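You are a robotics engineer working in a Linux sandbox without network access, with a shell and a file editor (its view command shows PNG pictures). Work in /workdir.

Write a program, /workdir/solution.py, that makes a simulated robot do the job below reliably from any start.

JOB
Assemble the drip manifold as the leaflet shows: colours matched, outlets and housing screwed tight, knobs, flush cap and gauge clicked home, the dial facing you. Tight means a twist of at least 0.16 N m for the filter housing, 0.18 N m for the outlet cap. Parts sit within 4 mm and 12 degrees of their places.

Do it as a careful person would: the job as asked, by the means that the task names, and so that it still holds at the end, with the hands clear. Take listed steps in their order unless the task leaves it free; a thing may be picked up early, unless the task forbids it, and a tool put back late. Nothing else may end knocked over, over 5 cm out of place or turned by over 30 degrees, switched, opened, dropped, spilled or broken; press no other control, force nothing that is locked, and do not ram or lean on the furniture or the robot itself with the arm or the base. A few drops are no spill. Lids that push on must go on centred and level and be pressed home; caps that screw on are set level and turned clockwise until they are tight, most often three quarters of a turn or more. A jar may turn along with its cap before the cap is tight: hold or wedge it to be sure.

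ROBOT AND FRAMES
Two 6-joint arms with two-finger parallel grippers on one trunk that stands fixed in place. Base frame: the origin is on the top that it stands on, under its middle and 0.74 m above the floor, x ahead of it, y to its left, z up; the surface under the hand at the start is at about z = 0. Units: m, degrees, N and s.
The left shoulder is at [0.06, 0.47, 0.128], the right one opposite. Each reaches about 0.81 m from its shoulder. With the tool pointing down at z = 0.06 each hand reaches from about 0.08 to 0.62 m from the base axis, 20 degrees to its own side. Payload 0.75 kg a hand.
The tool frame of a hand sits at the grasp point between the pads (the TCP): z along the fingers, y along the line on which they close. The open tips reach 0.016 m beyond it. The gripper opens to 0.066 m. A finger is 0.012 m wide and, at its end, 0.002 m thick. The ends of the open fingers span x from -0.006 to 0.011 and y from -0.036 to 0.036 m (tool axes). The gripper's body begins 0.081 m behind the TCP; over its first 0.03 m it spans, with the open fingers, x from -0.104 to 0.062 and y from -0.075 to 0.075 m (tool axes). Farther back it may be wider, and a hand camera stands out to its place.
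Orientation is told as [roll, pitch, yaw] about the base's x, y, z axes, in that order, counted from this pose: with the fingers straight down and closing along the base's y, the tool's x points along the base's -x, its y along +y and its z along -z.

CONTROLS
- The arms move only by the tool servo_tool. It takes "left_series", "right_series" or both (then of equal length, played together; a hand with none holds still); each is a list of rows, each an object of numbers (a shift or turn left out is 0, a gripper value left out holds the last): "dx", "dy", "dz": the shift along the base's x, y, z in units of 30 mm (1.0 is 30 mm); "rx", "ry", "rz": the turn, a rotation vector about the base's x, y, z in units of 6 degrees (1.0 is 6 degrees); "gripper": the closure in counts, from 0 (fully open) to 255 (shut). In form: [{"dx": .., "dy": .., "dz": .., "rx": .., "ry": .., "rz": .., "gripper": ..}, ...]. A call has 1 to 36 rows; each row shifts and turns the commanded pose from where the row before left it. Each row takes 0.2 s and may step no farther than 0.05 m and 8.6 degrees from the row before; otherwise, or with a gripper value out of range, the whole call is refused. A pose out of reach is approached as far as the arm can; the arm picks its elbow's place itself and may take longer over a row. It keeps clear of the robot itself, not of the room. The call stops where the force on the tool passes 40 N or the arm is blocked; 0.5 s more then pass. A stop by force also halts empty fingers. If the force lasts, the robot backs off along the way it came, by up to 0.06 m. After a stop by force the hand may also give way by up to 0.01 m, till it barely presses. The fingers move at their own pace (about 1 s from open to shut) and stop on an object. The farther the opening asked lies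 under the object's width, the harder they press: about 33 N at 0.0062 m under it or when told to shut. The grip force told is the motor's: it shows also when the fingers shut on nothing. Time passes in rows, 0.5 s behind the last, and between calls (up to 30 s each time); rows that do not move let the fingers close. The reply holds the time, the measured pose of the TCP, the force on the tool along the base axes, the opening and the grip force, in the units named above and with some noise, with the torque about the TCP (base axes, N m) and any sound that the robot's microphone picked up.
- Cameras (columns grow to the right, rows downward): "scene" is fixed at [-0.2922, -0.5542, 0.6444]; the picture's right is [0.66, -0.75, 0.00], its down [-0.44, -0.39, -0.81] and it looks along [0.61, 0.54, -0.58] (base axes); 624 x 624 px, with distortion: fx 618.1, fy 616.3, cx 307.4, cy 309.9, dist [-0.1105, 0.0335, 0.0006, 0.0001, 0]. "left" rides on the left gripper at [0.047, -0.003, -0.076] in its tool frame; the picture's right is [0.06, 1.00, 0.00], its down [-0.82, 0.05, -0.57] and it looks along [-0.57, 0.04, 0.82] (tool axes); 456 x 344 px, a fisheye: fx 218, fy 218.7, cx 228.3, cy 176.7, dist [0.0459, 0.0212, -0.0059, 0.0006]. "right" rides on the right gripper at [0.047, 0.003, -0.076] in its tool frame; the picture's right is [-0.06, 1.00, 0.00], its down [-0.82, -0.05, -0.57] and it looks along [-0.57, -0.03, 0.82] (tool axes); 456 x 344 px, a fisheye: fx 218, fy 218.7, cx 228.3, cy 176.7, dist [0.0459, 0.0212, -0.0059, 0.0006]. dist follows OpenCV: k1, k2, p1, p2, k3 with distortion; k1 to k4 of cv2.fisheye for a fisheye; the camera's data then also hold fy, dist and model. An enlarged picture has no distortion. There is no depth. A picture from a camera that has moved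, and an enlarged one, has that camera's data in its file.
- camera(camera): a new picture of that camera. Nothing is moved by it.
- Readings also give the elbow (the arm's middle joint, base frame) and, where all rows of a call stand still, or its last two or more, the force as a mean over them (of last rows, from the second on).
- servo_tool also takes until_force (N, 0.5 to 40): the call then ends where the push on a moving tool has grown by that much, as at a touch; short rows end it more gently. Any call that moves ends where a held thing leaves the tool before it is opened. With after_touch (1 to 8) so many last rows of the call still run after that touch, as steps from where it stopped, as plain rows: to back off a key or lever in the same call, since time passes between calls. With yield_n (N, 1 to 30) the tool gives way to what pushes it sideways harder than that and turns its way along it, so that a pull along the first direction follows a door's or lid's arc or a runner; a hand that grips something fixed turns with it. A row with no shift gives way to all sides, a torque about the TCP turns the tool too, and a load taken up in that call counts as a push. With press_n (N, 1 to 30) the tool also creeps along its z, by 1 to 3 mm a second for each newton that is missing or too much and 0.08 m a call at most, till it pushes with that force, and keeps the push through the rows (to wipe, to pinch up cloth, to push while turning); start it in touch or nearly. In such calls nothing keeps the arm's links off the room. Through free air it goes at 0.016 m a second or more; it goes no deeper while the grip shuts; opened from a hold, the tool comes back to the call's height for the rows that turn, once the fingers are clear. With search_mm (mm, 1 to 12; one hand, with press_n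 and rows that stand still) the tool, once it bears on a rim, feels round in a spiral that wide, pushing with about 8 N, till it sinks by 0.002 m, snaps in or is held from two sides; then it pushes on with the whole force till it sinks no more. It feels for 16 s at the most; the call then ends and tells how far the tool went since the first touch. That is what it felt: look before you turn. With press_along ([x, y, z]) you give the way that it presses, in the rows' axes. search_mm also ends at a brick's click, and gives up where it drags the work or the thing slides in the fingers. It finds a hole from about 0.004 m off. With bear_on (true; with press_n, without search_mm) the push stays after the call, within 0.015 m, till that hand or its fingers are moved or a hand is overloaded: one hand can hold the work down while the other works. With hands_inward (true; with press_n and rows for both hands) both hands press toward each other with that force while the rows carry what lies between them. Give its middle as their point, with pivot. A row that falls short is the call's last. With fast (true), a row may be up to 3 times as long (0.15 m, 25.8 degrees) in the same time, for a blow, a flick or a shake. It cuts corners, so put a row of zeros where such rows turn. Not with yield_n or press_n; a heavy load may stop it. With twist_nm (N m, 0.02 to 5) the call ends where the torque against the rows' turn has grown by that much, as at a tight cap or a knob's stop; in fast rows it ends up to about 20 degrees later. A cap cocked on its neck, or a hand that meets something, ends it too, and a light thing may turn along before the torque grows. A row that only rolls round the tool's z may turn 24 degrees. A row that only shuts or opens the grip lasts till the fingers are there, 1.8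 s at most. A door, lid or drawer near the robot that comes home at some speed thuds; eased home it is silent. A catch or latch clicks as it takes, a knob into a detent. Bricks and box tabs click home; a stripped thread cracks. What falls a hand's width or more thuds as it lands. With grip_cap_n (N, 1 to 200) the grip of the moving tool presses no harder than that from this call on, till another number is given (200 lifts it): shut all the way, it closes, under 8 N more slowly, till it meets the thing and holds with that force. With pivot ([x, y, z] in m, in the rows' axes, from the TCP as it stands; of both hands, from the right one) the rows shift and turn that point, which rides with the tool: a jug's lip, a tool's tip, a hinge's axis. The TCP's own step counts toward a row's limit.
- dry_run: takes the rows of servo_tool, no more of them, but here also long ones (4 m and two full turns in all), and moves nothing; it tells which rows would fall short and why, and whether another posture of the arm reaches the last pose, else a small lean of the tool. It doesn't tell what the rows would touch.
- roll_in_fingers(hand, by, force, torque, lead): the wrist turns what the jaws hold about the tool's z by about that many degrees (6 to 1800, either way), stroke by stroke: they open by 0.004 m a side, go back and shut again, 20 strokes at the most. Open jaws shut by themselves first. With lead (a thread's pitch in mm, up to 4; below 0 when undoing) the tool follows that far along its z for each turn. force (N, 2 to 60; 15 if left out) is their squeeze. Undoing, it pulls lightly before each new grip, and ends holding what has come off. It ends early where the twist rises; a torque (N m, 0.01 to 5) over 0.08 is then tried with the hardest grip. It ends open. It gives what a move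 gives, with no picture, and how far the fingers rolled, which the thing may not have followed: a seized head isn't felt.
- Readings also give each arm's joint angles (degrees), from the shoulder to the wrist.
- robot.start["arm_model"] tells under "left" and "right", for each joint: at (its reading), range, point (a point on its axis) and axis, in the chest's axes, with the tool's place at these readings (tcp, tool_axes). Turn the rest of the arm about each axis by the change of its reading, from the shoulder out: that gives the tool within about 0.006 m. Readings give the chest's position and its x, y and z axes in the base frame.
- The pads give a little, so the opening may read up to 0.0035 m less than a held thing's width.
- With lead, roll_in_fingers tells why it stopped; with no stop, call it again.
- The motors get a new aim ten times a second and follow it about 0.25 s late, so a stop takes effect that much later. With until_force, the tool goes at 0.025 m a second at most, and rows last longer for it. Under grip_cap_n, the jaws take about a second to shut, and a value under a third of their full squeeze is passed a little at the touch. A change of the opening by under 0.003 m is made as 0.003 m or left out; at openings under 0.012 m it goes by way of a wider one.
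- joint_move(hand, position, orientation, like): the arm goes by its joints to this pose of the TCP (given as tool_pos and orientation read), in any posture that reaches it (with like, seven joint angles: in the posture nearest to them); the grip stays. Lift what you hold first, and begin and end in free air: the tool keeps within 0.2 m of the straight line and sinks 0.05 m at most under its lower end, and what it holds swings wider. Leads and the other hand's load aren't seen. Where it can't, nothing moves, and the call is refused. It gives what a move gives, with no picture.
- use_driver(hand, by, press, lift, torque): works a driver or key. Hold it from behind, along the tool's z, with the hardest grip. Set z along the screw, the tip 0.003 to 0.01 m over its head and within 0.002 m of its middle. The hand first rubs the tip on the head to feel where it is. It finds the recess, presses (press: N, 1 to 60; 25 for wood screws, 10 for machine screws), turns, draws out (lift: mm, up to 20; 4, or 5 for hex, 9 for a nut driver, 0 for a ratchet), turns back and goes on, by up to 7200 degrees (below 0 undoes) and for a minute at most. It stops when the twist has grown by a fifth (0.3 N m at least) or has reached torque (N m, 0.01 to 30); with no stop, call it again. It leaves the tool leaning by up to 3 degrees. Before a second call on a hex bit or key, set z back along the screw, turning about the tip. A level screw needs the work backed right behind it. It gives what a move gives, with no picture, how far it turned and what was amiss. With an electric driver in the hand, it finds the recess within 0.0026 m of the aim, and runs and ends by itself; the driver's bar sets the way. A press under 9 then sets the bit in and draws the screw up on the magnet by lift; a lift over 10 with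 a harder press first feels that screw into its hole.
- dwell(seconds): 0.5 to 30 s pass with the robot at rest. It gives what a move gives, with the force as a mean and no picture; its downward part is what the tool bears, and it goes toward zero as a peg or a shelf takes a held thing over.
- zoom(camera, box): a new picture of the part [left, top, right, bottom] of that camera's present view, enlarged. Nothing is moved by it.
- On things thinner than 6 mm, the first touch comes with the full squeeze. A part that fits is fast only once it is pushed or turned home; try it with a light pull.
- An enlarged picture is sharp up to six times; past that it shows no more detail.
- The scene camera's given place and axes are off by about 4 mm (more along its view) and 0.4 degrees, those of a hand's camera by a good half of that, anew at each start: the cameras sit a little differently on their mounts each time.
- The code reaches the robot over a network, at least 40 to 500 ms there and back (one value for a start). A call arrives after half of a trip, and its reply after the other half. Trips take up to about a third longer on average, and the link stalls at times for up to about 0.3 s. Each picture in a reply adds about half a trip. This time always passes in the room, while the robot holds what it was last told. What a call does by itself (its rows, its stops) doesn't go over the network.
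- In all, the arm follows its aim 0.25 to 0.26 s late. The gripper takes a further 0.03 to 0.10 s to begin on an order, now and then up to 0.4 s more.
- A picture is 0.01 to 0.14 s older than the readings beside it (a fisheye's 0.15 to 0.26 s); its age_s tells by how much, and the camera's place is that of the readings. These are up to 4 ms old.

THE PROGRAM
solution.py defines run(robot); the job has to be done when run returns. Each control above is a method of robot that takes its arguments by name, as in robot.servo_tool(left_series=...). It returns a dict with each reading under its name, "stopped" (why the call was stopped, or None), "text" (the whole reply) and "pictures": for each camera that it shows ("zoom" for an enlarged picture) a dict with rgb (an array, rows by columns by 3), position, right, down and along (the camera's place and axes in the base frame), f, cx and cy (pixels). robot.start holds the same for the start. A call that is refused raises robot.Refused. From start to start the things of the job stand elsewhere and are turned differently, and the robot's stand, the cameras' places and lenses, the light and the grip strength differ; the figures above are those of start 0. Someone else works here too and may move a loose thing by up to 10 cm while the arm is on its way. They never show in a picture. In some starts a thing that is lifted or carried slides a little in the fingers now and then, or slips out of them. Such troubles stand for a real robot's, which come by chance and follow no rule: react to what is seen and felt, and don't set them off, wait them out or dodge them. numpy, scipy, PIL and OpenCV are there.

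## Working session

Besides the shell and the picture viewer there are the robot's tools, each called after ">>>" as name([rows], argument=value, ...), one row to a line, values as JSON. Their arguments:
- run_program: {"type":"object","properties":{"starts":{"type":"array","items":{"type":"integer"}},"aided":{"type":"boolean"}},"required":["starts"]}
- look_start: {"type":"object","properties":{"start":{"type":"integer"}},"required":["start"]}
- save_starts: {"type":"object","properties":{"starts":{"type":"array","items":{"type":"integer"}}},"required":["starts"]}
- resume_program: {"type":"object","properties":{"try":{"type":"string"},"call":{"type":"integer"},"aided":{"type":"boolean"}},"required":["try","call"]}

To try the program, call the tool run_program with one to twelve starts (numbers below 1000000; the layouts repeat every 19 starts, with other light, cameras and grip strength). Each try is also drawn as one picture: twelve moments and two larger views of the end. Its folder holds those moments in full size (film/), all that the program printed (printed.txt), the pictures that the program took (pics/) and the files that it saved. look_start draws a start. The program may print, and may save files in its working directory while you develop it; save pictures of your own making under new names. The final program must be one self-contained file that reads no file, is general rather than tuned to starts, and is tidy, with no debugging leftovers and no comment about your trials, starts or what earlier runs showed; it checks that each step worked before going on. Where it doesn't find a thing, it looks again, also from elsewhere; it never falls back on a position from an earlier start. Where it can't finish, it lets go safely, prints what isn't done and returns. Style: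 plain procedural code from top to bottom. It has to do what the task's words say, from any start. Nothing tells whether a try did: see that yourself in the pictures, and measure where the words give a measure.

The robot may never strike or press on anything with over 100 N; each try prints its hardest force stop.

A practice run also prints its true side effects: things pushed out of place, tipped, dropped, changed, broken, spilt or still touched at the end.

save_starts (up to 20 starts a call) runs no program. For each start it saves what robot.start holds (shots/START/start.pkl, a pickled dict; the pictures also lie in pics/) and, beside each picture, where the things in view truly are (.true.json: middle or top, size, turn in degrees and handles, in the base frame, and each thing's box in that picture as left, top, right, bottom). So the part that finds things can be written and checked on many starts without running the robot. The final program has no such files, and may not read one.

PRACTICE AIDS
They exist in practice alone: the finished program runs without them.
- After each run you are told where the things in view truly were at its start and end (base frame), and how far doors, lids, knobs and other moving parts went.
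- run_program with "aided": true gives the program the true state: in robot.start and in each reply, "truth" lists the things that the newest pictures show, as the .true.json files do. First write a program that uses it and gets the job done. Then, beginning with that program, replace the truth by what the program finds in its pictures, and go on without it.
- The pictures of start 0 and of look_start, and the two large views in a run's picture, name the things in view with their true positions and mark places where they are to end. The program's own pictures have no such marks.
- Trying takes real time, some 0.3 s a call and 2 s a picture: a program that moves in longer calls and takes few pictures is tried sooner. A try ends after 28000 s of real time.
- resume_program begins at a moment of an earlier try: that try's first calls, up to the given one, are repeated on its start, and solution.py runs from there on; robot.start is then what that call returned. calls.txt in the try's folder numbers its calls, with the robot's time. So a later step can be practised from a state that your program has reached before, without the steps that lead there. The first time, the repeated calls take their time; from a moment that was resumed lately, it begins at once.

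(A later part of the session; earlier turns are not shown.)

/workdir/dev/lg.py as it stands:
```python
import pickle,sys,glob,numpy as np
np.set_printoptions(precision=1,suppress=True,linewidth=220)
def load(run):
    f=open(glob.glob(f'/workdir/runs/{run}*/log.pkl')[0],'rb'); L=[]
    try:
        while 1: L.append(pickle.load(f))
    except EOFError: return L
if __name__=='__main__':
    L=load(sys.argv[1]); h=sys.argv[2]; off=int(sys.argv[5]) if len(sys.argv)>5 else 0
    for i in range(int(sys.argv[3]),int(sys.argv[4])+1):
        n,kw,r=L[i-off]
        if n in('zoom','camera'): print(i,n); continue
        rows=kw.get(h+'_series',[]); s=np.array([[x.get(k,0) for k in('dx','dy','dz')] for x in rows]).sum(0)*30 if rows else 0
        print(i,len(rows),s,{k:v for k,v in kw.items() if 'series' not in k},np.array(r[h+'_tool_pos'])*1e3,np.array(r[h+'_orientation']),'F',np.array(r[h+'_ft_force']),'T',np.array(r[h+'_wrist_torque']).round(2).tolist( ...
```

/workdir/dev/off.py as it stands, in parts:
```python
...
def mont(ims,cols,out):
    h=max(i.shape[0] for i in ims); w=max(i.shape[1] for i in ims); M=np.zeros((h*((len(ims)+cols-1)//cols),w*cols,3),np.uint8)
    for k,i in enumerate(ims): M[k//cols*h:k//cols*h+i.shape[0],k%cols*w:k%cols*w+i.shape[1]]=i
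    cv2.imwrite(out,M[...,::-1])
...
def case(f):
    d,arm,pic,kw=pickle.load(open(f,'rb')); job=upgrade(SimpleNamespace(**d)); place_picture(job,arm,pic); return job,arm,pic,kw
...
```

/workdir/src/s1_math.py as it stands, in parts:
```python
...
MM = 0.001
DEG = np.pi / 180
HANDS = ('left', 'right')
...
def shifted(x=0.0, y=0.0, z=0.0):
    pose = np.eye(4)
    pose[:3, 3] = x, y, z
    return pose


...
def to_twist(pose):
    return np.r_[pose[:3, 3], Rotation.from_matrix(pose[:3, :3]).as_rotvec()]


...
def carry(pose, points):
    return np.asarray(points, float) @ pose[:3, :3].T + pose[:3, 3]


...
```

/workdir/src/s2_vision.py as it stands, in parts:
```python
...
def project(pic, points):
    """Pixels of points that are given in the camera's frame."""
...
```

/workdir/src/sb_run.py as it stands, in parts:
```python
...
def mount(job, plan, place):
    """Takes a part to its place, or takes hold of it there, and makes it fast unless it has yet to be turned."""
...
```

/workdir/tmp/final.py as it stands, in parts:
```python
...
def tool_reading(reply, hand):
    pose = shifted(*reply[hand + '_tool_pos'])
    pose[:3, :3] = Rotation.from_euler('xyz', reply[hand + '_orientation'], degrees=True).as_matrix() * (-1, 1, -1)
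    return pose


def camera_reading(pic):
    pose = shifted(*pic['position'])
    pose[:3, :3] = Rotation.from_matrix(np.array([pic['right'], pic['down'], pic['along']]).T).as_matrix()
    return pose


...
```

View /workdir/tmp/m.png

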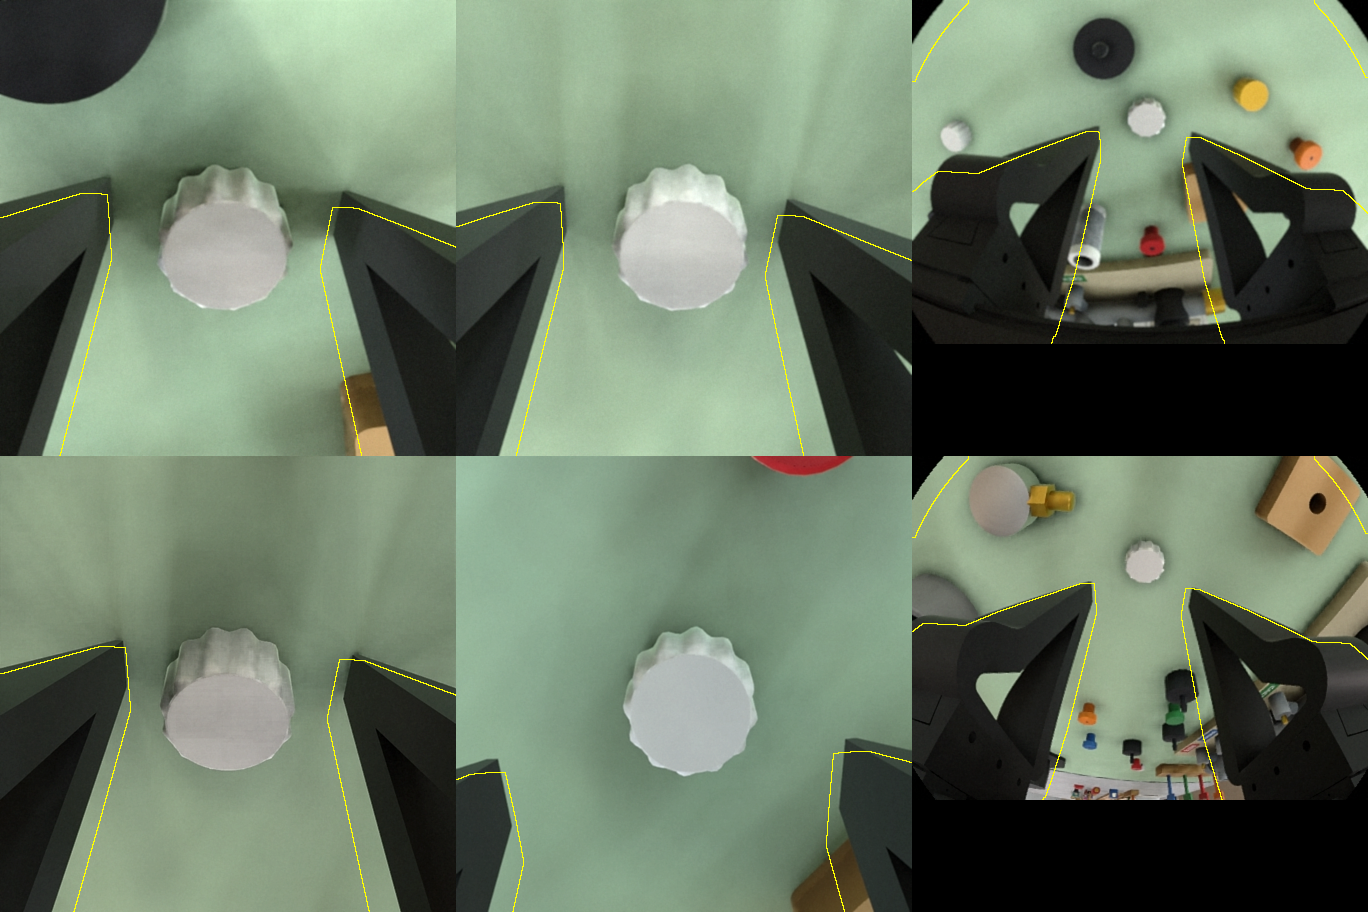

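```bash
cd /workdir && cat src/s2_vision.py; sed -n 1,200p src/s1_math.py | grep -n "^def \|^[A-Z]"
```

```text
# ---------------------------------------------------------------- cameras

def project(pic, points):
    """Pixels of points that are given in the camera's frame."""
    points = np.asarray(points, float)
    if pic.get('model') == 'fisheye':
        off_axis = norm(points[..., :2], axis=-1) + 1e-12
        angle = np.arctan2(off_axis, points[..., 2])
        scale = angle * np.polyval([*pic['dist'][::-1], 1], angle ** 2) / off_axis
    else:
        scale = 1 / np.maximum(points[..., 2], 1e-4)
    return points[..., :2] * scale[..., None] * (pic['f'], pic.get('fy', pic['f'])) + (pic['cx'], pic['cy'])


def rays(pic, pixels):
    """Unit rays through pixels, in the camera's frame."""
    flat = (np.asarray(pixels, float) - (pic['cx'], pic['cy'])) / (pic['f'], pic.get('fy', pic['f']))
    if pic.get('model') != 'fisheye':
        return unit(np.concatenate([flat, np.ones_like(flat[..., :1])], -1))
    angle = bent = norm(flat, axis=-1, keepdims=True) + 1e-12
    for _ in range(8):
        angle = bent / np.polyval([*pic['dist'][::-1], 1], angle ** 2)
    return np.concatenate([flat / bent * np.sin(angle), np.cos(angle)], -1)


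def pixels_of(pic, points):
    return project(pic, carry(inv(pic['pose']), points))


def at_height(pic, pixels, z):
    """Where the rays through pixels meet a level plane."""
    eye, along = pic['pose'][:3, 3], rays(pic, pixels) @ pic['pose'][:3, :3].T
    return eye + along * ((z - eye[2]) / np.minimum(along[..., 2:], -1e-3))


def in_view(pic, pixels, margin=4):
    """Which pixels lie in the picture and beside the fingers."""
    height, width = pic['hidden'].shape
    inside = (pixels >= margin).all(-1) & (pixels < (width - margin, height - margin)).all(-1)
    u, v = np.clip(pixels.round().astype(int), 0, (width - 1, height - 1)).T
    return inside & ~pic['hidden'][v, u].T


def softened(pic, stride=1):
    """The picture, blurred for reading it at every so many pixels."""
    if stride not in pic['soft']:
        pic['soft'][stride] = cv2.GaussianBlur(pic['rgb'].astype(np.float32), (0, 0), 0.8 * stride)
    return pic['soft'][stride]


def colours_at(pic, pixels, stride=1):
    u, v = np.moveaxis(pixels.astype(np.float32), -1, 0)
    return cv2.remap(softened(pic, stride), u, v, cv2.INTER_LINEAR, borderMode=cv2.BORDER_REPLICATE)


def contrast(step, mean):
    """A step of colour as one of brightness and two of hue. Shadows hardly change the hue, so it counts for more."""
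    return step / (mean + 20) @ np.array([[1 / 3, 2.1, -1.2], [1 / 3, -2.1, -1.2], [1 / 3, 0, 2.4]], np.float32)


def along_step(found, wanted):
    """How much of a contrast is the wanted one. A slight step of brightness may be reversed by a shadow."""
    parts = found * unit(wanted)
    reversible = (abs(wanted[..., 0]) < 0.5) & (parts[..., 0] < 0)
    return parts.sum(-1) - 1.7 * parts[..., 0] * reversible


# ---------------------------------------------------------------- shapes and their edges

# A solid is the unit cylinder or the unit cube, mapped by its frame. Edges to be matched: t(op), b(ottom), s(ides).
Solid = namedtuple('Solid', 'round frame colour edges')


def rod(colour, radius, z0, z1, edges='', x=0, y=0):
    frame = shifted(x * MM, y * MM, (z0 + z1) / 2 * MM) @ np.diag([radius * MM, radius * MM, (z1 - z0) / 2 * MM, 1])
    return Solid(True, frame, np.array(colour, float), edges)


def box(colour, x0, x1, y0, y1, z0, z1, edges=''):
    low, high = np.array([x0, y0, z0]) * MM, np.array([x1, y1, z1]) * MM
    return Solid(False, shifted(*(low + high) / 2) @ np.diag([*(high - low) / 2, 1]), np.array(colour, float), edges)


def placed(shape, pose):
    return [solid._replace(frame=pose @ solid.frame) for solid in shape]


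def cast(solids, along, up):
    """Depth, shaded colour and number of the solid that each ray from the origin meets."""
    depth, colour, which = np.full(len(along), 9.0), np.zeros((len(along), 3)), np.full(len(along), -1)
    for number, solid in enumerate(solids):
        middle = solid.frame[:3, 3]
        beyond = middle @ middle - (solid.frame[:3, :3] ** 2).sum()
        near = np.flatnonzero(along @ middle > np.sqrt(beyond)) if beyond > 0 else np.arange(len(along))
        if not len(near):
            continue
        back = inv(solid.frame)
        eye, ray = back[:3, 3], along[near] @ back[:3, :3].T + 1e-12
        enter, leave = (-np.sign(ray) - eye) / ray, (np.sign(ray) - eye) / ray
        if solid.round:
            a, b = (ray[:, :2] ** 2).sum(1), ray[:, :2] @ eye[:2]
            square = b * b - a * (eye[:2] @ eye[:2] - 1)
            root = np.sqrt(np.maximum(square, 0))
            enter[:, 0] = enter[:, 1] = np.where(square > 0, (-b - root) / a, 9)
            leave[:, 0] = leave[:, 1] = (root - b) / a
        face, far = enter.argmax(1), enter.max(1)
        hit = (far < leave.min(1)) & (far > 0) & (far < depth[near])
        near, far, ray, face = near[hit], far[hit], ray[hit], face[hit]
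        normal = -np.sign(ray) * np.eye(3)[face]
        if solid.round:
            normal[face < 2, :2] = (eye + ray * far[:, None])[face < 2, :2]
        depth[near], which[near] = far, number
        colour[near] = solid.colour * (0.72 + 0.28 * unit(normal @ back[:3, :3]) @ up)[:, None]
    return depth, colour, which


def outline(solid, per_radian):
    """Points along a solid's edges as seen from the origin, and the edges' directions, on the unit solid."""
    counts = norm(solid.frame[:3, :3], axis=0) * per_radian / max(norm(solid.frame[:3, 3]), 0.05)
    points, tangents, lines = [np.zeros((0, 3))], [np.zeros((0, 3))], []
    for z, name in ((1, 't'), (-1, 'b')):
        if name in solid.edges and solid.round:
            around = np.linspace(0, 2 * np.pi, int(np.clip(6.3 * counts[0], 10, 160)), endpoint=False)
            points.append(np.c_[np.cos(around), np.sin(around), np.full(len(around), z)])
            tangents.append(np.c_[-np.sin(around), np.cos(around), 0 * around])
        elif name in solid.edges:
            lines += [((0, -1, z), 0), ((0, 1, z), 0), ((-1, 0, z), 1), ((1, 0, z), 1)]
    if 's' in solid.edges and solid.round:
        eye = inv(solid.frame)[:2, 3]
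        if norm(eye) > 1.2:
            sides = heading(eye) + np.arccos(1 / norm(eye)) * np.array([-1, 1])
            lines += [((np.cos(side), np.sin(side), 0), 2) for side in sides]
    elif 's' in solid.edges:
        lines += [((x, y, 0), 2) for x in (-1, 1) for y in (-1, 1)]
    for middle, axis in lines:
        count = int(np.clip(2 * counts[axis], 2, 120))
        tangents.append(np.tile(np.eye(3)[axis], (count, 1)))
        points.append(middle + tangents[-1] * ((np.arange(count)[:, None] + 0.5) / count * 2 - 1))
    return np.vstack(points), np.vstack(tangents)


def normals_of(pic, points, tangents):
    along = unit(project(pic, points + 1e-4 * unit(tangents)) - project(pic, points))
    return np.c_[-along[:, 1], along[:, 0]]


def visible_edges(pic, shape, pose, backdrop, spacing=4):
    """The edges that the picture should show: points in the shape's frame, normals in the picture, colour steps."""
    to_camera = inv(pic['pose'])
    solids = placed(shape, to_camera @ pose)
    outlines = [outline(solid, pic['f'] / spacing) for solid in solids]
    owner = np.concatenate([np.full(len(points), number) for number, (points, _) in enumerate(outlines)])
    points = np.vstack([carry(solid.frame, points) for solid, (points, _) in zip(solids, outlines)])
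    tangents = np.vstack([tangents @ solid.frame[:3, :3].T for solid, (_, tangents) in zip(solids, outlines)])
    keep = (points[:, 2] > 0.02) & in_view(pic, project(pic, points))
    points, tangents, owner = points[keep], tangents[keep], owner[keep]
    pixels, normals = project(pic, points), normals_of(pic, points, tangents)
    beside = rays(pic, np.vstack([pixels + normals * off for off in (0.7, -0.7, 2.2, -2.2)]))
    depth, colour, which = cast(solids + placed(backdrop, to_camera), beside, to_camera[:3, 2])
    depth, colour, which = depth.reshape(4, -1), colour.reshape(4, -1, 3), which.reshape(4, -1)
    steps = contrast(colour[0] - colour[1], colour[:2].mean(0))
    keep = (which[:2] == owner).any(0) & (which[:2] == which[2:]).all(0) & (which >= 0).all(0)
    keep &= (depth[:2].min(0) > norm(points, axis=1) * (1 - 14 / pic['f']) - MM) & (norm(steps, axis=1) > 0.12)
    return Record(points=carry(inv(to_camera @ pose), points[keep]), normals=normals[keep], steps=steps[keep])


def seek_edges(pic, pixels, edges, reach):
    """How far along its normal each edge is found, and how clearly."""
    stride = int(np.ceil(reach / 8))
    offsets = np.arange(-np.ceil(reach / stride) - 2, np.ceil(reach / stride) + 3) * stride
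    grid = pixels[:, None] + edges.normals[:, None] * offsets[:, None]
    sideways = edges.normals[:, None, ::-1] * (1.2, -1.2) * stride
    profile = sum(colours_at(pic, grid + side * sideways, stride) for side in (-1, 0, 1)) / 3
    slope = contrast(profile[:, 2:] - profile[:, :-2], profile[:, 1:-1])
    clarity = along_step(slope, edges.steps[:, None])
    rise = clarity * (profile[:, 1:-1].mean(2) + 20)
    clarity = clarity * np.clip(clarity / (norm(slope, axis=2) + 1e-6), 0, 1) ** 2
    peak = (rise[:, 1:-1] >= rise[:, 2:]) & (rise[:, 1:-1] > rise[:, :-2])
    clarity = np.where(peak, np.minimum(clarity[:, 1:-1], 0.6 * norm(edges.steps, axis=1)[:, None]), 0)
    rows, best = np.arange(len(pixels)), (clarity * np.exp(-0.7 * (offsets[2:-2] / reach) ** 2)).argmax(1)
    before, top, after = rise[rows, best], rise[rows, best + 1], rise[rows, best + 2]
    between = np.clip(0.5 * (before - after) / np.minimum(before - 2 * top + after, -1e-6), -0.5, 0.5)
    return offsets[2:-2][best] + between * stride, np.clip((clarity[rows, best] - 0.025) / 0.1, 0, 1)


def fit_shape(pic, shape, pose, backdrop, doubt, reaches=(8, 6, 4, 3), guess=None):
    """Moves a pose, within its covariance (of a twist in its own frame), until the edges lie on the picture's."""
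    twist = np.zeros(6) if guess is None else to_twist(inv(pose) @ guess)
    prior, to_camera = inv(doubt), inv(pic['pose'])
    for turn, reach in enumerate(reaches):
        if turn % 2 == 0:
            edges = visible_edges(pic, shape, pose @ from_twist(twist), backdrop)
        if len(edges.points) < 10:
            return Record(pose=pose, twist=np.zeros(6), doubt=doubt, match=0.0, count=0, middle=np.zeros(3))
        pixels = pixels_of(pic, carry(pose @ from_twist(twist), edges.points))
        offsets, clarity = seek_edges(pic, pixels, edges, reach)
        found = pixels + edges.normals * offsets[:, None]
        for width in reach * np.array([1, 0.6, 0.4, 0.3]):
            frame = to_camera @ pose @ from_twist(twist)
            points = carry(frame, edges.points)
            pixels = project(pic, points)
            miss = ((found - pixels) * edges.normals).sum(1)
            slopes = np.stack([((project(pic, points + 1e-5 * axis) - pixels) * edges.normals).sum(1) / 1e-5
                               for axis in frame[:3, :3].T], 1)
            slopes = np.c_[slopes, np.cross(edges.points, slopes)]
            weights = clarity / (1 + (miss / width) ** 2) ** 2 / 4
            knowledge = slopes.T @ (slopes * weights[:, None]) + prior
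            step = np.linalg.solve(knowledge, slopes.T @ (weights * miss) - prior @ twist)
            twist = to_twist(from_twist(twist) @ from_twist(step))
    matched = (clarity > 0.05) & (abs(miss) < max(1.5, 0.4 * reach))
    DEV.overlay(pic, pixels, matched)  #D
    return Record(pose=pose @ from_twist(twist), twist=twist, doubt=inv(knowledge), match=matched.mean(),
                  count=int(matched.sum()), middle=edges.points.mean(0))


def best_shift(pic, shape, pose, backdrop, reach, stride=2):
    """The shift in the picture, up to reach pixels, at which a shape's edges match best, and how well they do."""
    edges = visible_edges(pic, shape, pose, backdrop, 2 * stride)
    if len(edges.points) < 10:
        return np.zeros(2), 0.0
    image = softened(pic, stride)
    slopes = np.dstack([contrast(cv2.Sobel(image, -1, *order), image) for order in ((1, 0), (0, 1))]) * (stride / 4)
    count = int(reach / stride)
    span = count * stride
    slopes = np.pad(slopes, ((span, span), (span, span), (0, 0)))
    pixels = pixels_of(pic, carry(pose, edges.points)).round().astype(int)
    some = np.linspace(0, len(pixels) - 1, min(len(pixels), 250)).astype(int)
    score = 0
    for (u, v), normal, step in zip(pixels[some], edges.normals[some], edges.steps[some]):
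        window = slopes[v:v + 2 * span + 1:stride, u:u + 2 * span + 1:stride]
        rise = along_step(window[..., :3] * normal[0] + window[..., 3:] * normal[1], step)
        score = score + np.clip(rise, 0, 0.25) * (rise ** 2 / (np.einsum('ijk,ijk->ij', window, window) + 1e-9)) ** 2
    row, column = np.unravel_index(score.argmax(), score.shape)
    return (np.array([column, row]) - count) * stride, score.max() / len(some)


def find_shape(pic, shape, pose, backdrop, doubt):
    """Fits a shape, after a search for it that is as wide as its covariance calls for."""
    points = visible_edges(pic, shape, pose, backdrop).points
    guess, reaches = pose, (6, 4, 3, 3)
    if len(points) >= 10:
        lever = np.c_[np.eye(3), np.cross(np.eye(3), points.mean(0)).T]
        distance = norm(carry(pose, points.mean(0)) - pic['pose'][:3, 3])
        blur = np.sqrt(np.trace(lever @ doubt @ lever.T) / 2) * pic['f'] / distance
        if blur > 2.5:
            shift, _ = best_shift(pic, shape, pose, backdrop, min(4 * blur, 90), 2 if blur < 14 else 3)
            pixel = pixels_of(pic, carry(pose, points)).mean(0)
            guess = pic['pose'] @ aligning(rays(pic, pixel), rays(pic, pixel + shift)) @ inv(pic['pose']) @ pose
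            reaches = (12, 8, 6, 5, 4, 3)
    return fit_shape(pic, shape, pose, backdrop, doubt, reaches, guess)


def spread(shifts, turns, frame=np.eye(4)):
    """A twist's covariance, from standard deviations (mm, degrees) along the axes of a frame and about them."""
    lever = np.kron(np.eye(2), frame[:3, :3])
    lever[:3, 3:] = np.cross(frame[:3, 3], frame[:3, :3].T).T
    lever = lever * np.r_[np.broadcast_to(shifts, 3) * MM, np.broadcast_to(turns, 3) * DEG]
    return lever @ lever.T

3:Every thing is described by a few rods and boxes. Their edges are matched with the hand cameras' pictures. That tells
5:Poses are 4x4 matrices in metres, in the base frame. Shapes are given in millimetres.
16:MM = 0.001
17:DEG = np.pi / 180
18:HANDS = ('left', 'right')
19:UP, DOWN = (0, 0, 1), [0, 0, -1]
35:def unit(v):
40:def shifted(x=0.0, y=0.0, z=0.0):
46:def turned(x=0.0, y=0.0, z=0.0):
53:def from_twist(twist):
57:def to_twist(pose):
61:def difference(goal, pose):
66:def is_near(pose, other, distance, angle):
71:def carry(pose, points):
75:def moved_to(pose, point):
79:def turned_about(frame, angle):
84:def heading(vector):
88:def angle_between(a, b):
92:def aligning(a, b):
97:def tilt_of(tool):
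102:def pointing(point, yaw, lean=0.0):
```

```bash
cd /workdir && cat > dev/t71.py <<'E'
from off import *
ims=[]
for run in ('042_start91','042_start89','041_start83'):
  for hand in HANDS:
    P=[]
    for f in sorted(glob.glob(f'/workdir/runs/{run}/cases/00[0-5]?_view.pkl')):
        job,arm,pic,kw=case(f)
        if arm.hand==hand: P.append(pic); A=arm
    im=np.median([p['rgb'] for p in P],0); print(run,hand,len(P),[p['opening'] for p in P][:14],A.mount[:3,3]/MM,P[0]['f'],P[0]['cx'],P[0]['cy'])
    c=cv2.resize(np.clip(im[100:260,110:350]*1.6,0,255).astype(np.uint8),None,fx=3,fy=3,interpolation=cv2.INTER_CUBIC)
    for x in (-6,0,6):
      for y in (-33,33,-35,35):
        for z in (16,0,-20):
          u=project(P[0],carry(inv(A.mount),np.array([x,y,z])*MM)); cv2.circle(c,tuple(((u-(110,100)+.5)*3).round().astype(int)),1,(255,0,0) if z==16 else (255,255,0),-1)
    ims.append(c)
mont(ims,2,'/workdir/tmp/m.png')
E
python dev/t71.py
```

```text
042_start91 left 13 [0.066, 0.066, 0.066, 0.066, 0.066, 0.066, 0.066, 0.066, 0.066, 0.066, 0.066, 0.066, 0.066] [ 47.77  -2.44 -73.11] 218.0 228.3 176.7
042_start91 right 13 [0.066, 0.066, 0.066, 0.066, 0.066, 0.066, 0.066, 0.066, 0.066, 0.066, 0.066, 0.066, 0.066] [ 47.47   2.31 -74.41] 218.0 228.3 176.7
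042_start89 left 13 [0.0659, 0.0659, 0.0659, 0.0659, 0.0659, 0.0659, 0.0659, 0.0659, 0.0659, 0.0659, 0.0659, 0.0659, 0.0659] [ 47.48  -2.33 -74.4 ] 218.0 228.3 176.7
042_start89 right 13 [0.0659, 0.0659, 0.0659, 0.0659, 0.0659, 0.0659, 0.0659, 0.0659, 0.0659, 0.0659, 0.0659, 0.0659, 0.0659] [ 47.82   2.48 -74.29] 218.0 228.3 176.7
041_start83 left 13 [0.066, 0.066, 0.066, 0.066, 0.066, 0.066, 0.066, 0.066, 0.066, 0.066, 0.066, 0.066, 0.066] [ 47.29  -2.25 -74.48] 218.0 228.3 176.7
041_start83 right 13 [0.066, 0.066, 0.066, 0.066, 0.066, 0.066, 0.066, 0.066, 0.066, 0.066, 0.066, 0.066, 0.066] [ 47.82   2.45 -74.59] 218.0 228.3 176.7
```

View /workdir/tmp/m.png

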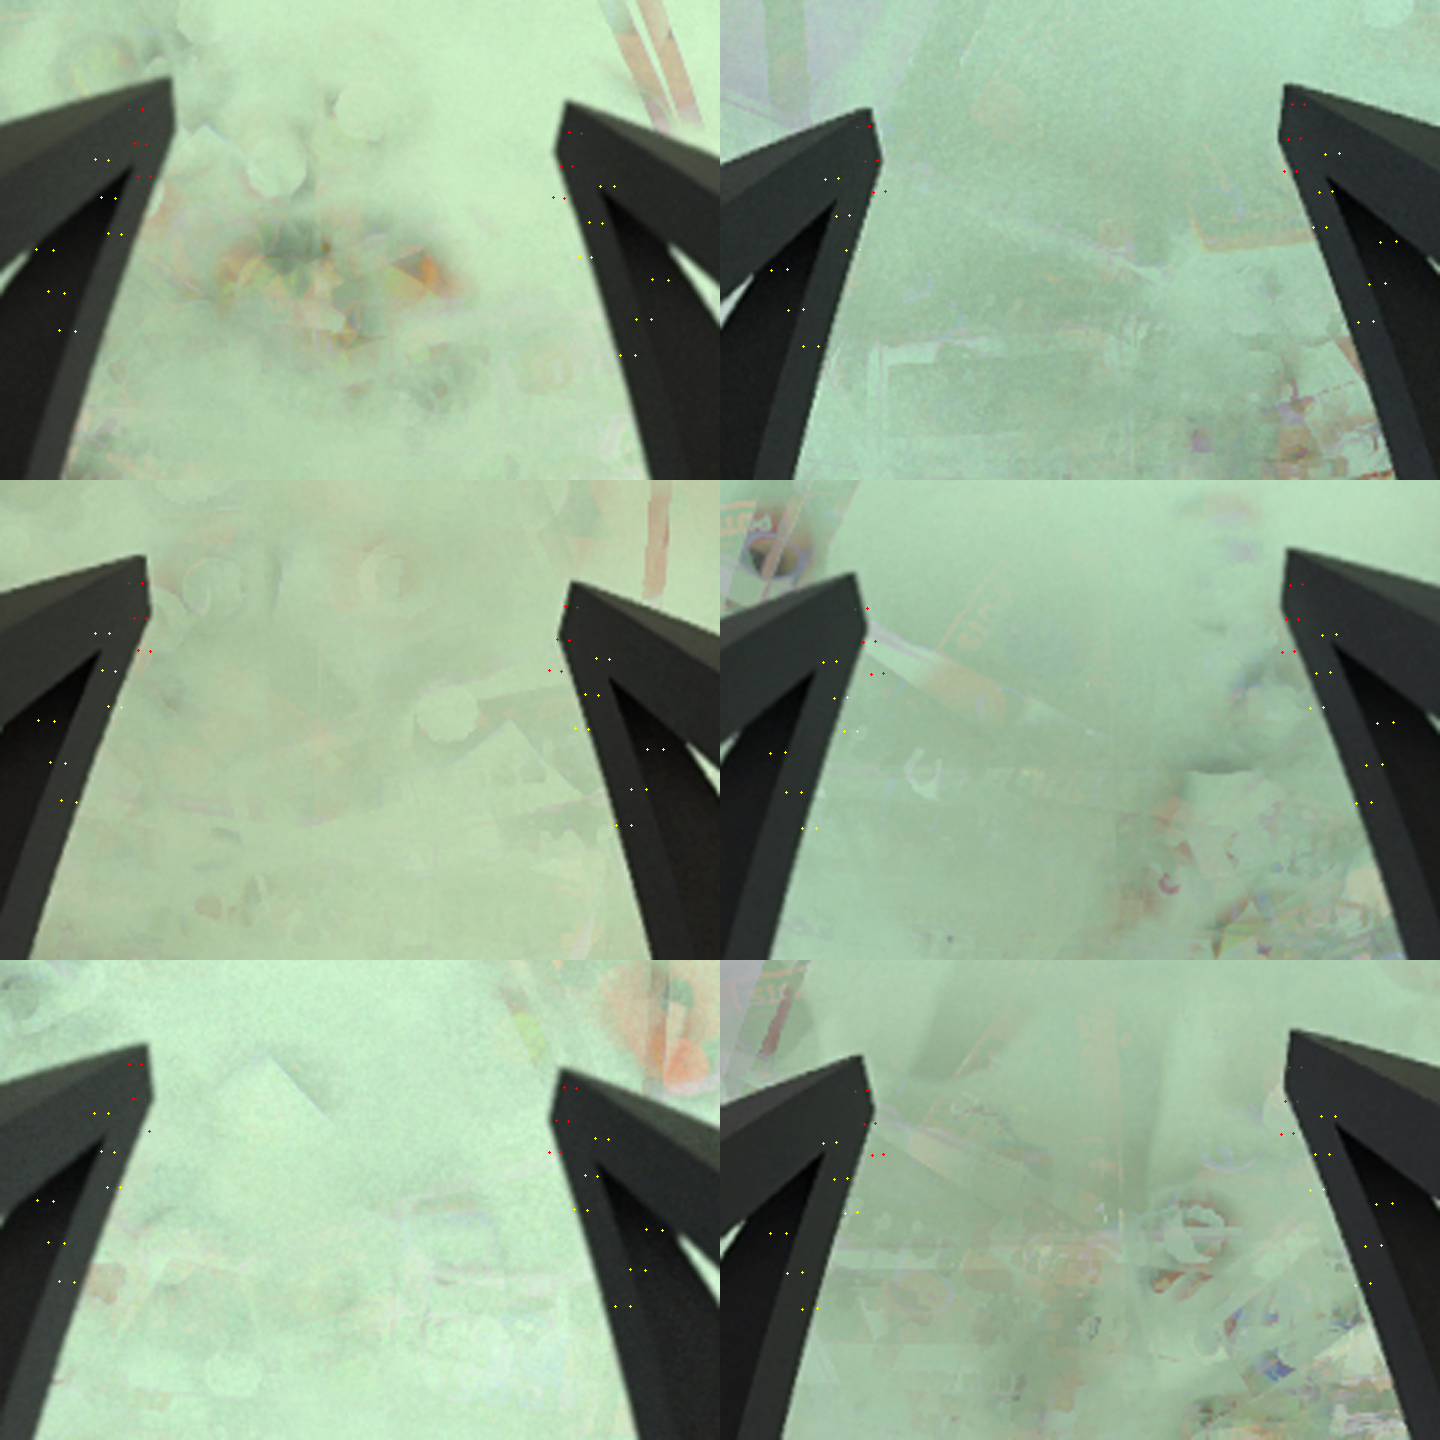

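```bash
cd /workdir && ls -d runs/0[34]*_start* | wc -l; cat > dev/t72.py <<'E'
from off import *
out=[]
for run in sorted(glob.glob('/workdir/runs/03[4-9]_start*')+glob.glob('/workdir/runs/04*_start*')):
  fs=sorted(glob.glob(f'{run}/cases/00[0-5]?_view.pkl'))
  if len(fs)<20: continue
  C=[pickle.load(open(f,'rb')) for f in fs]
  cps=sorted(glob.glob(f'{run}/cp/*.pkl'),key=lambda f:int(f.split('/')[-1][:-4]))
  if not cps: continue
  first=pickle.load(open(cps[0],'rb')); last=pickle.load(open(cps[-1],'rb'))
  for k,hand in enumerate(HANDS):
    P=[c[2] for c in C if c[1].hand==hand]; arm=[c[1] for c in C if c[1].hand==hand][0]
    if len(first['errors'])!=45: continue
    out.append(dict(run=run.split('/')[-1],hand=hand,im=np.median([p['rgb'] for p in P],0).astype(np.uint8),im4=np.median([p['rgb'] for p in P[:4]],0).astype(np.uint8),mount=arm.mount,lens={k:P[0][k] for k in('f','fy','cx','cy','dist','model')},opening=P[0]['opening'],
       e0=first['errors'][arm.errors:arm.errors+21],e1=last['errors'][arm.errors:arm.errors+21],d1=np.sqrt(np.diag(last['doubt']))[arm.errors:arm.errors+21],n=int(cps[-1].split('/')[-1][:-4])))
pickle.dump(out,open('/workdir/tmp/fingers.pkl','wb')); print(len(out))
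for hand in HANDS:
    O=[o for o in out if o['hand']==hand]
    print(hand,'mount',np.mean([o['mount'][:3,3] for o in O],0)/MM,np.std([o['mount'][:3,3] for o in O],0)/MM,'rot sd',np.std([to_twist(inv(O[0]['mount'])@o['mount'])[3:] for o in O],0)/DEG)
    for e in ('e0','e1'): print(e,np.mean([o[e][9:12] for o in O],0)/MM,np.std([o[e][9:12] for o in O],0)/MM)
print(sorted({o['opening'] for o in out}), {(o['lens']['f'],o['lens']['cx']) for o in out})
print(np.percentile([o['im'][200:215,120:135,1].mean() for o in out],[0,50,100]),np.percentile([o['im'][110:125,200:250,1].mean() for o in out],[0,50,100]))
E
python dev/t72.py
```

```text
82
126
left mount [ 47.03  -2.84 -74.54] [0.36 0.42 0.27] rot sd [0.07 0.05 0.07]
e0 [ 0.71  0.27 -0.56] [1.16 1.22 1.84]
e1 [ 0.56  0.35 -0.47] [1.26 1.29 2.47]
right mount [ 46.94   2.81 -74.65] [0.58 0.48 0.2 ] rot sd [0.07 0.05 0.07]
e0 [ 0.25  0.67 -0.23] [1.25 1.12 1.81]
e1 [-0.09  0.67 -0.19] [1.36 1.31 2.33]
[0.0659, 0.066, 0.0661] {(218.0, 228.3)}
[12.88 30.46 87.55] [110.54 138.02 217.72]
```

```bash
cd /workdir && cat > dev/t73.py <<'E'
from off import *
from scipy.ndimage import map_coordinates
from scipy.optimize import least_squares
O=pickle.load(open('/workdir/tmp/fingers.pkl','rb'))
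# consistency of the camera's and the tool's readings
import lg
for run in ('042_start91','041_start83','041_start80'):
    L=lg.load(run); M={h:[] for h in HANDS}
    for i,(n,kw,r) in enumerate(L[:400]):
        if n in('camera','zoom'):
            h=kw['camera']; p=list(r['pictures'].values())[0]
            if n=='camera' and h+'_tool_pos' in r: M[h].append((inv(tool_reading(r,h))@camera_reading(p))[:3,3])
            elif n=='camera': M[h].append((inv(tool_reading(L[i-1][2],h))@camera_reading(p))[:3,3] if h+'_tool_pos' in L[i-1][2] else np.full(3,np.nan))
    for h in HANDS: print(run,h,(inv(tool_reading(L[0][2],h))@camera_reading(L[0][2]['pictures'][h]))[:3,3]/MM,np.nanmedian(M[h],0)/MM,np.nanstd(M[h],0)/MM, [k for k in r if 'tool' in k])
E
python dev/t73.py
```

```text
042_start91 left [ 47.8  -2.4 -73.1] [ 47.4  -2.7 -73. ] [0.5 0.4 0.2] ['left_tool_pos', 'right_tool_pos', "right joints allow a turn about the tool's z of"]
042_start91 right [ 47.5   2.3 -74.4] [ 47.4   2.3 -74.4] [0.5 0.5 0.3] ['left_tool_pos', 'right_tool_pos', "right joints allow a turn about the tool's z of"]
041_start83 left [ 47.3  -2.3 -74.5] [ 47.6  -2.4 -74.5] [0.5 0.3 0.2] ['left_tool_pos', 'right_tool_pos', "right joints allow a turn about the tool's z of"]
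041_start83 right [ 47.8   2.4 -74.6] [ 47.5   2.6 -74.5] [0.4 0.6 0.3] ['left_tool_pos', 'right_tool_pos', "right joints allow a turn about the tool's z of"]
041_start80 left [ 46.5  -3.  -74.6] [ 46.5  -2.9 -74.8] [0.3 0.3 0.2] ['left_tool_pos', 'right_tool_pos', "left joints allow a turn about the tool's z of"]
041_start80 right [ 46.6   3.2 -74.7] [ 46.5   3.3 -74.9] [0.4 0.3 0.2] ['left_tool_pos', 'right_tool_pos', "left joints allow a turn about the tool's z of"]
```

```bash
cd /workdir && cat > dev/t74.py <<'E'
from off import *
from scipy.ndimage import map_coordinates
from scipy.optimize import least_squares
O=pickle.load(open('/workdir/tmp/fingers.pkl','rb'))
def field(im):
    g=im[...,1].astype(np.float32)
    level=(np.percentile(g[110:260,110:350],15)+np.median(g[110:260,190:270]))/2
    dark=(cv2.resize(g,None,fx=4,fy=4)<level).astype(np.uint8)
    return (cv2.distanceTransform(dark,cv2.DIST_L2,5)-cv2.distanceTransform(1-dark,cv2.DIST_L2,5))/4
for o in O: o['D']=field(o['im'])
def pts(V):
    s=np.linspace(.15,.85,6)[:,None]; P=np.vstack([a+(b-a)*s for a,b in zip(V,V[1:])]); return np.vstack([P,P*(1,-1,1)])*MM
def miss(o,V,sh):
    u=project(o['lens'],carry(inv(o['mount']@shifted(*sh*MM)),pts(V)))*4+1.5
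    return map_coordinates(o['D'],u.T[::-1],order=1,mode='nearest')
def solve(o,V,x0=np.zeros(3)): return least_squares(lambda sh:miss(o,V,sh),x0,loss='soft_l1',f_scale=.5,diff_step=None,x_scale=1).x
V=np.array([(14,45,-10),(11,33,16),(1,33,16),(-10,34,-10)],float)
S=np.zeros((len(O),3))
free=[(0,0),(1,0),(2,0),(3,0)]
for it in range(12):
    S=np.array([solve(o,V,s) for o,s in zip(O,S)]); m=S.mean(0); print(it,'mean shift',m,'sd',S.std(0))
    if it<9: S-=m*(1,0,0)
    def res(x):
        W=V.copy()
        for (i,j),v in zip(free,x): W[i,j]=v
        return np.concatenate([miss(o,W,s) for o,s in zip(O,S)])
    r=least_squares(res,[V[i,j] for i,j in free],loss='soft_l1',f_scale=.5)
    for (i,j),v in zip(free,r.x): V[i,j]=v
    print(V.ravel(),'rms',np.sqrt(np.mean(r.fun**2)),np.median(abs(r.fun)))
print(np.mean([miss(o,V,s) for o,s in zip(O,S)],0))
for e in('e0','e1'):
    E=np.array([o[e][9:12] for o in O])/MM
    print(e,'corr',[np.corrcoef(E[:,k],S[:,k])[0,1].round(2) for k in range(3)],'mean diff',(S-E).mean(0),'sd diff',(S-E).std(0),'slope',[np.polyfit(S[:,k],E[:,k],1)[0].round(2) for k in range(3)])
for o,s in zip(O,S):
    if abs(s-o['e0'][9:12]/MM).max()>4.5 or '042_start91' in o['run']: print(o['run'],o['hand'],s,o['e0'][9:12]/MM,o['e1'][9:12]/MM,o['n'],o['mount'][:3,3]/MM)
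pickle.dump((V,S),open('/workdir/tmp/fingers_fit.pkl','wb'))
E
python dev/t74.py
```

```text
0 mean shift [ 0.36 -0.04 -1.06] sd [1.51 1.52 2.75]
[ 14.89  45.   -10.     9.83  33.    16.    -0.48  33.    16.    -6.96  34.   -10.  ] rms 0.70670027 0.6713332
1 mean shift [ 0.35  0.01 -1.2 ] sd [1.51 1.51 2.75]
[ 14.88  45.   -10.     9.83  33.    16.    -0.44  33.    16.    -6.84  34.   -10.  ] rms 0.6956494 0.69117635
2 mean shift [ 0.35  0.03 -1.26] sd [1.51 1.51 2.74]
[ 14.88  45.   -10.     9.83  33.    16.    -0.44  33.    16.    -6.79  34.   -10.  ] rms 0.6947062 0.6960366
3 mean shift [ 0.35  0.03 -1.28] sd [1.51 1.51 2.74]
[ 14.89  45.   -10.     9.83  33.    16.    -0.44  33.    16.    -6.78  34.   -10.  ] rms 0.69468707 0.69546187
4 mean shift [ 0.35  0.02 -1.28] sd [1.51 1.51 2.74]
[ 14.89  45.   -10.     9.83  33.    16.    -0.44  33.    16.    -6.79  34.   -10.  ] rms 0.6945902 0.6938052
5 mean shift [ 0.35  0.02 -1.28] sd [1.51 1.51 2.74]
[ 14.89  45.   -10.     9.84  33.    16.    -0.43  33.    16.    -6.79  34.   -10.  ] rms 0.69475317 0.6941963
6 mean shift [ 0.35  0.02 -1.29] sd [1.51 1.51 2.74]
[ 14.9   45.   -10.     9.84  33.    16.    -0.44  33.    16.    -6.78  34.   -10.  ] rms 0.694634 0.69532955
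7 mean shift [ 0.35  0.02 -1.28] sd [1.51 1.51 2.74]
[ 14.9   45.   -10.     9.85  33.    16.    -0.42  33.    16.    -6.79  34.   -10.  ] rms 0.69474363 0.69387037
8 mean shift [ 0.35  0.01 -1.29] sd [1.51 1.51 2.74]
[ 14.9   45.   -10.     9.85  33.    16.    -0.43  33.    16.    -6.77  34.   -10.  ] rms 0.69465584 0.6952517
9 mean shift [ 0.35  0.01 -1.29] sd [1.51 1.51 2.74]
[ 14.9   45.   -10.     9.85  33.    16.    -0.42  33.    16.    -6.78  34.   -10.  ] rms 0.29074323 0.21861506
10 mean shift [ 0.35  0.01 -1.29] sd [1.51 1.51 2.74]
[ 14.9   45.   -10.     9.84  33.    16.    -0.41  33.    16.    -6.78  34.   -10.  ] rms 0.2906918 0.21836832
11 mean shift [ 0.35  0.01 -1.29] sd [1.51 1.51 2.74]
[ 14.9   45.   -10.     9.84  33.    16.    -0.41  33.    16.    -6.78  34.   -10.  ] rms 0.29070014 0.21802521
[-0.01 -0.03  0.    0.01 -0.   -0.07 -0.04  0.    0.02  0.05  0.08  0.11  0.01 -0.    0.02 -0.01 -0.06 -0.08 -0.02  0.02  0.04  0.02  0.01  0.03 -0.07 -0.05 -0.03 -0.02 -0.    0.03 -0.07 -0.03  0.02  0.02  0.05  0.1 ]
e0 corr [np.float64(0.94), np.float64(0.84), np.float64(0.95)] mean diff [-0.13 -0.46 -0.9 ] sd diff [0.54 0.83 1.14] slope [np.float64(0.76), np.float64(0.66), np.float64(0.64)]
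e1 corr [np.float64(0.93), np.float64(0.91), np.float64(0.96)] mean diff [ 0.12 -0.5  -0.96] sd diff [0.56 0.63 0.8 ] slope [np.float64(0.83), np.float64(0.79), np.float64(0.84)]
042_start91 left [-2.09  3.67 -9.73] [-1.34  1.05 -5.39] [-1.67  1.97 -6.34] 338 [ 47.77  -2.44 -73.11]
042_start91 right [ 0.27  0.6  -4.07] [ 0.17  0.12 -2.52] [ 0.33  0.65 -3.11] 338 [ 47.47   2.31 -74.41]
```

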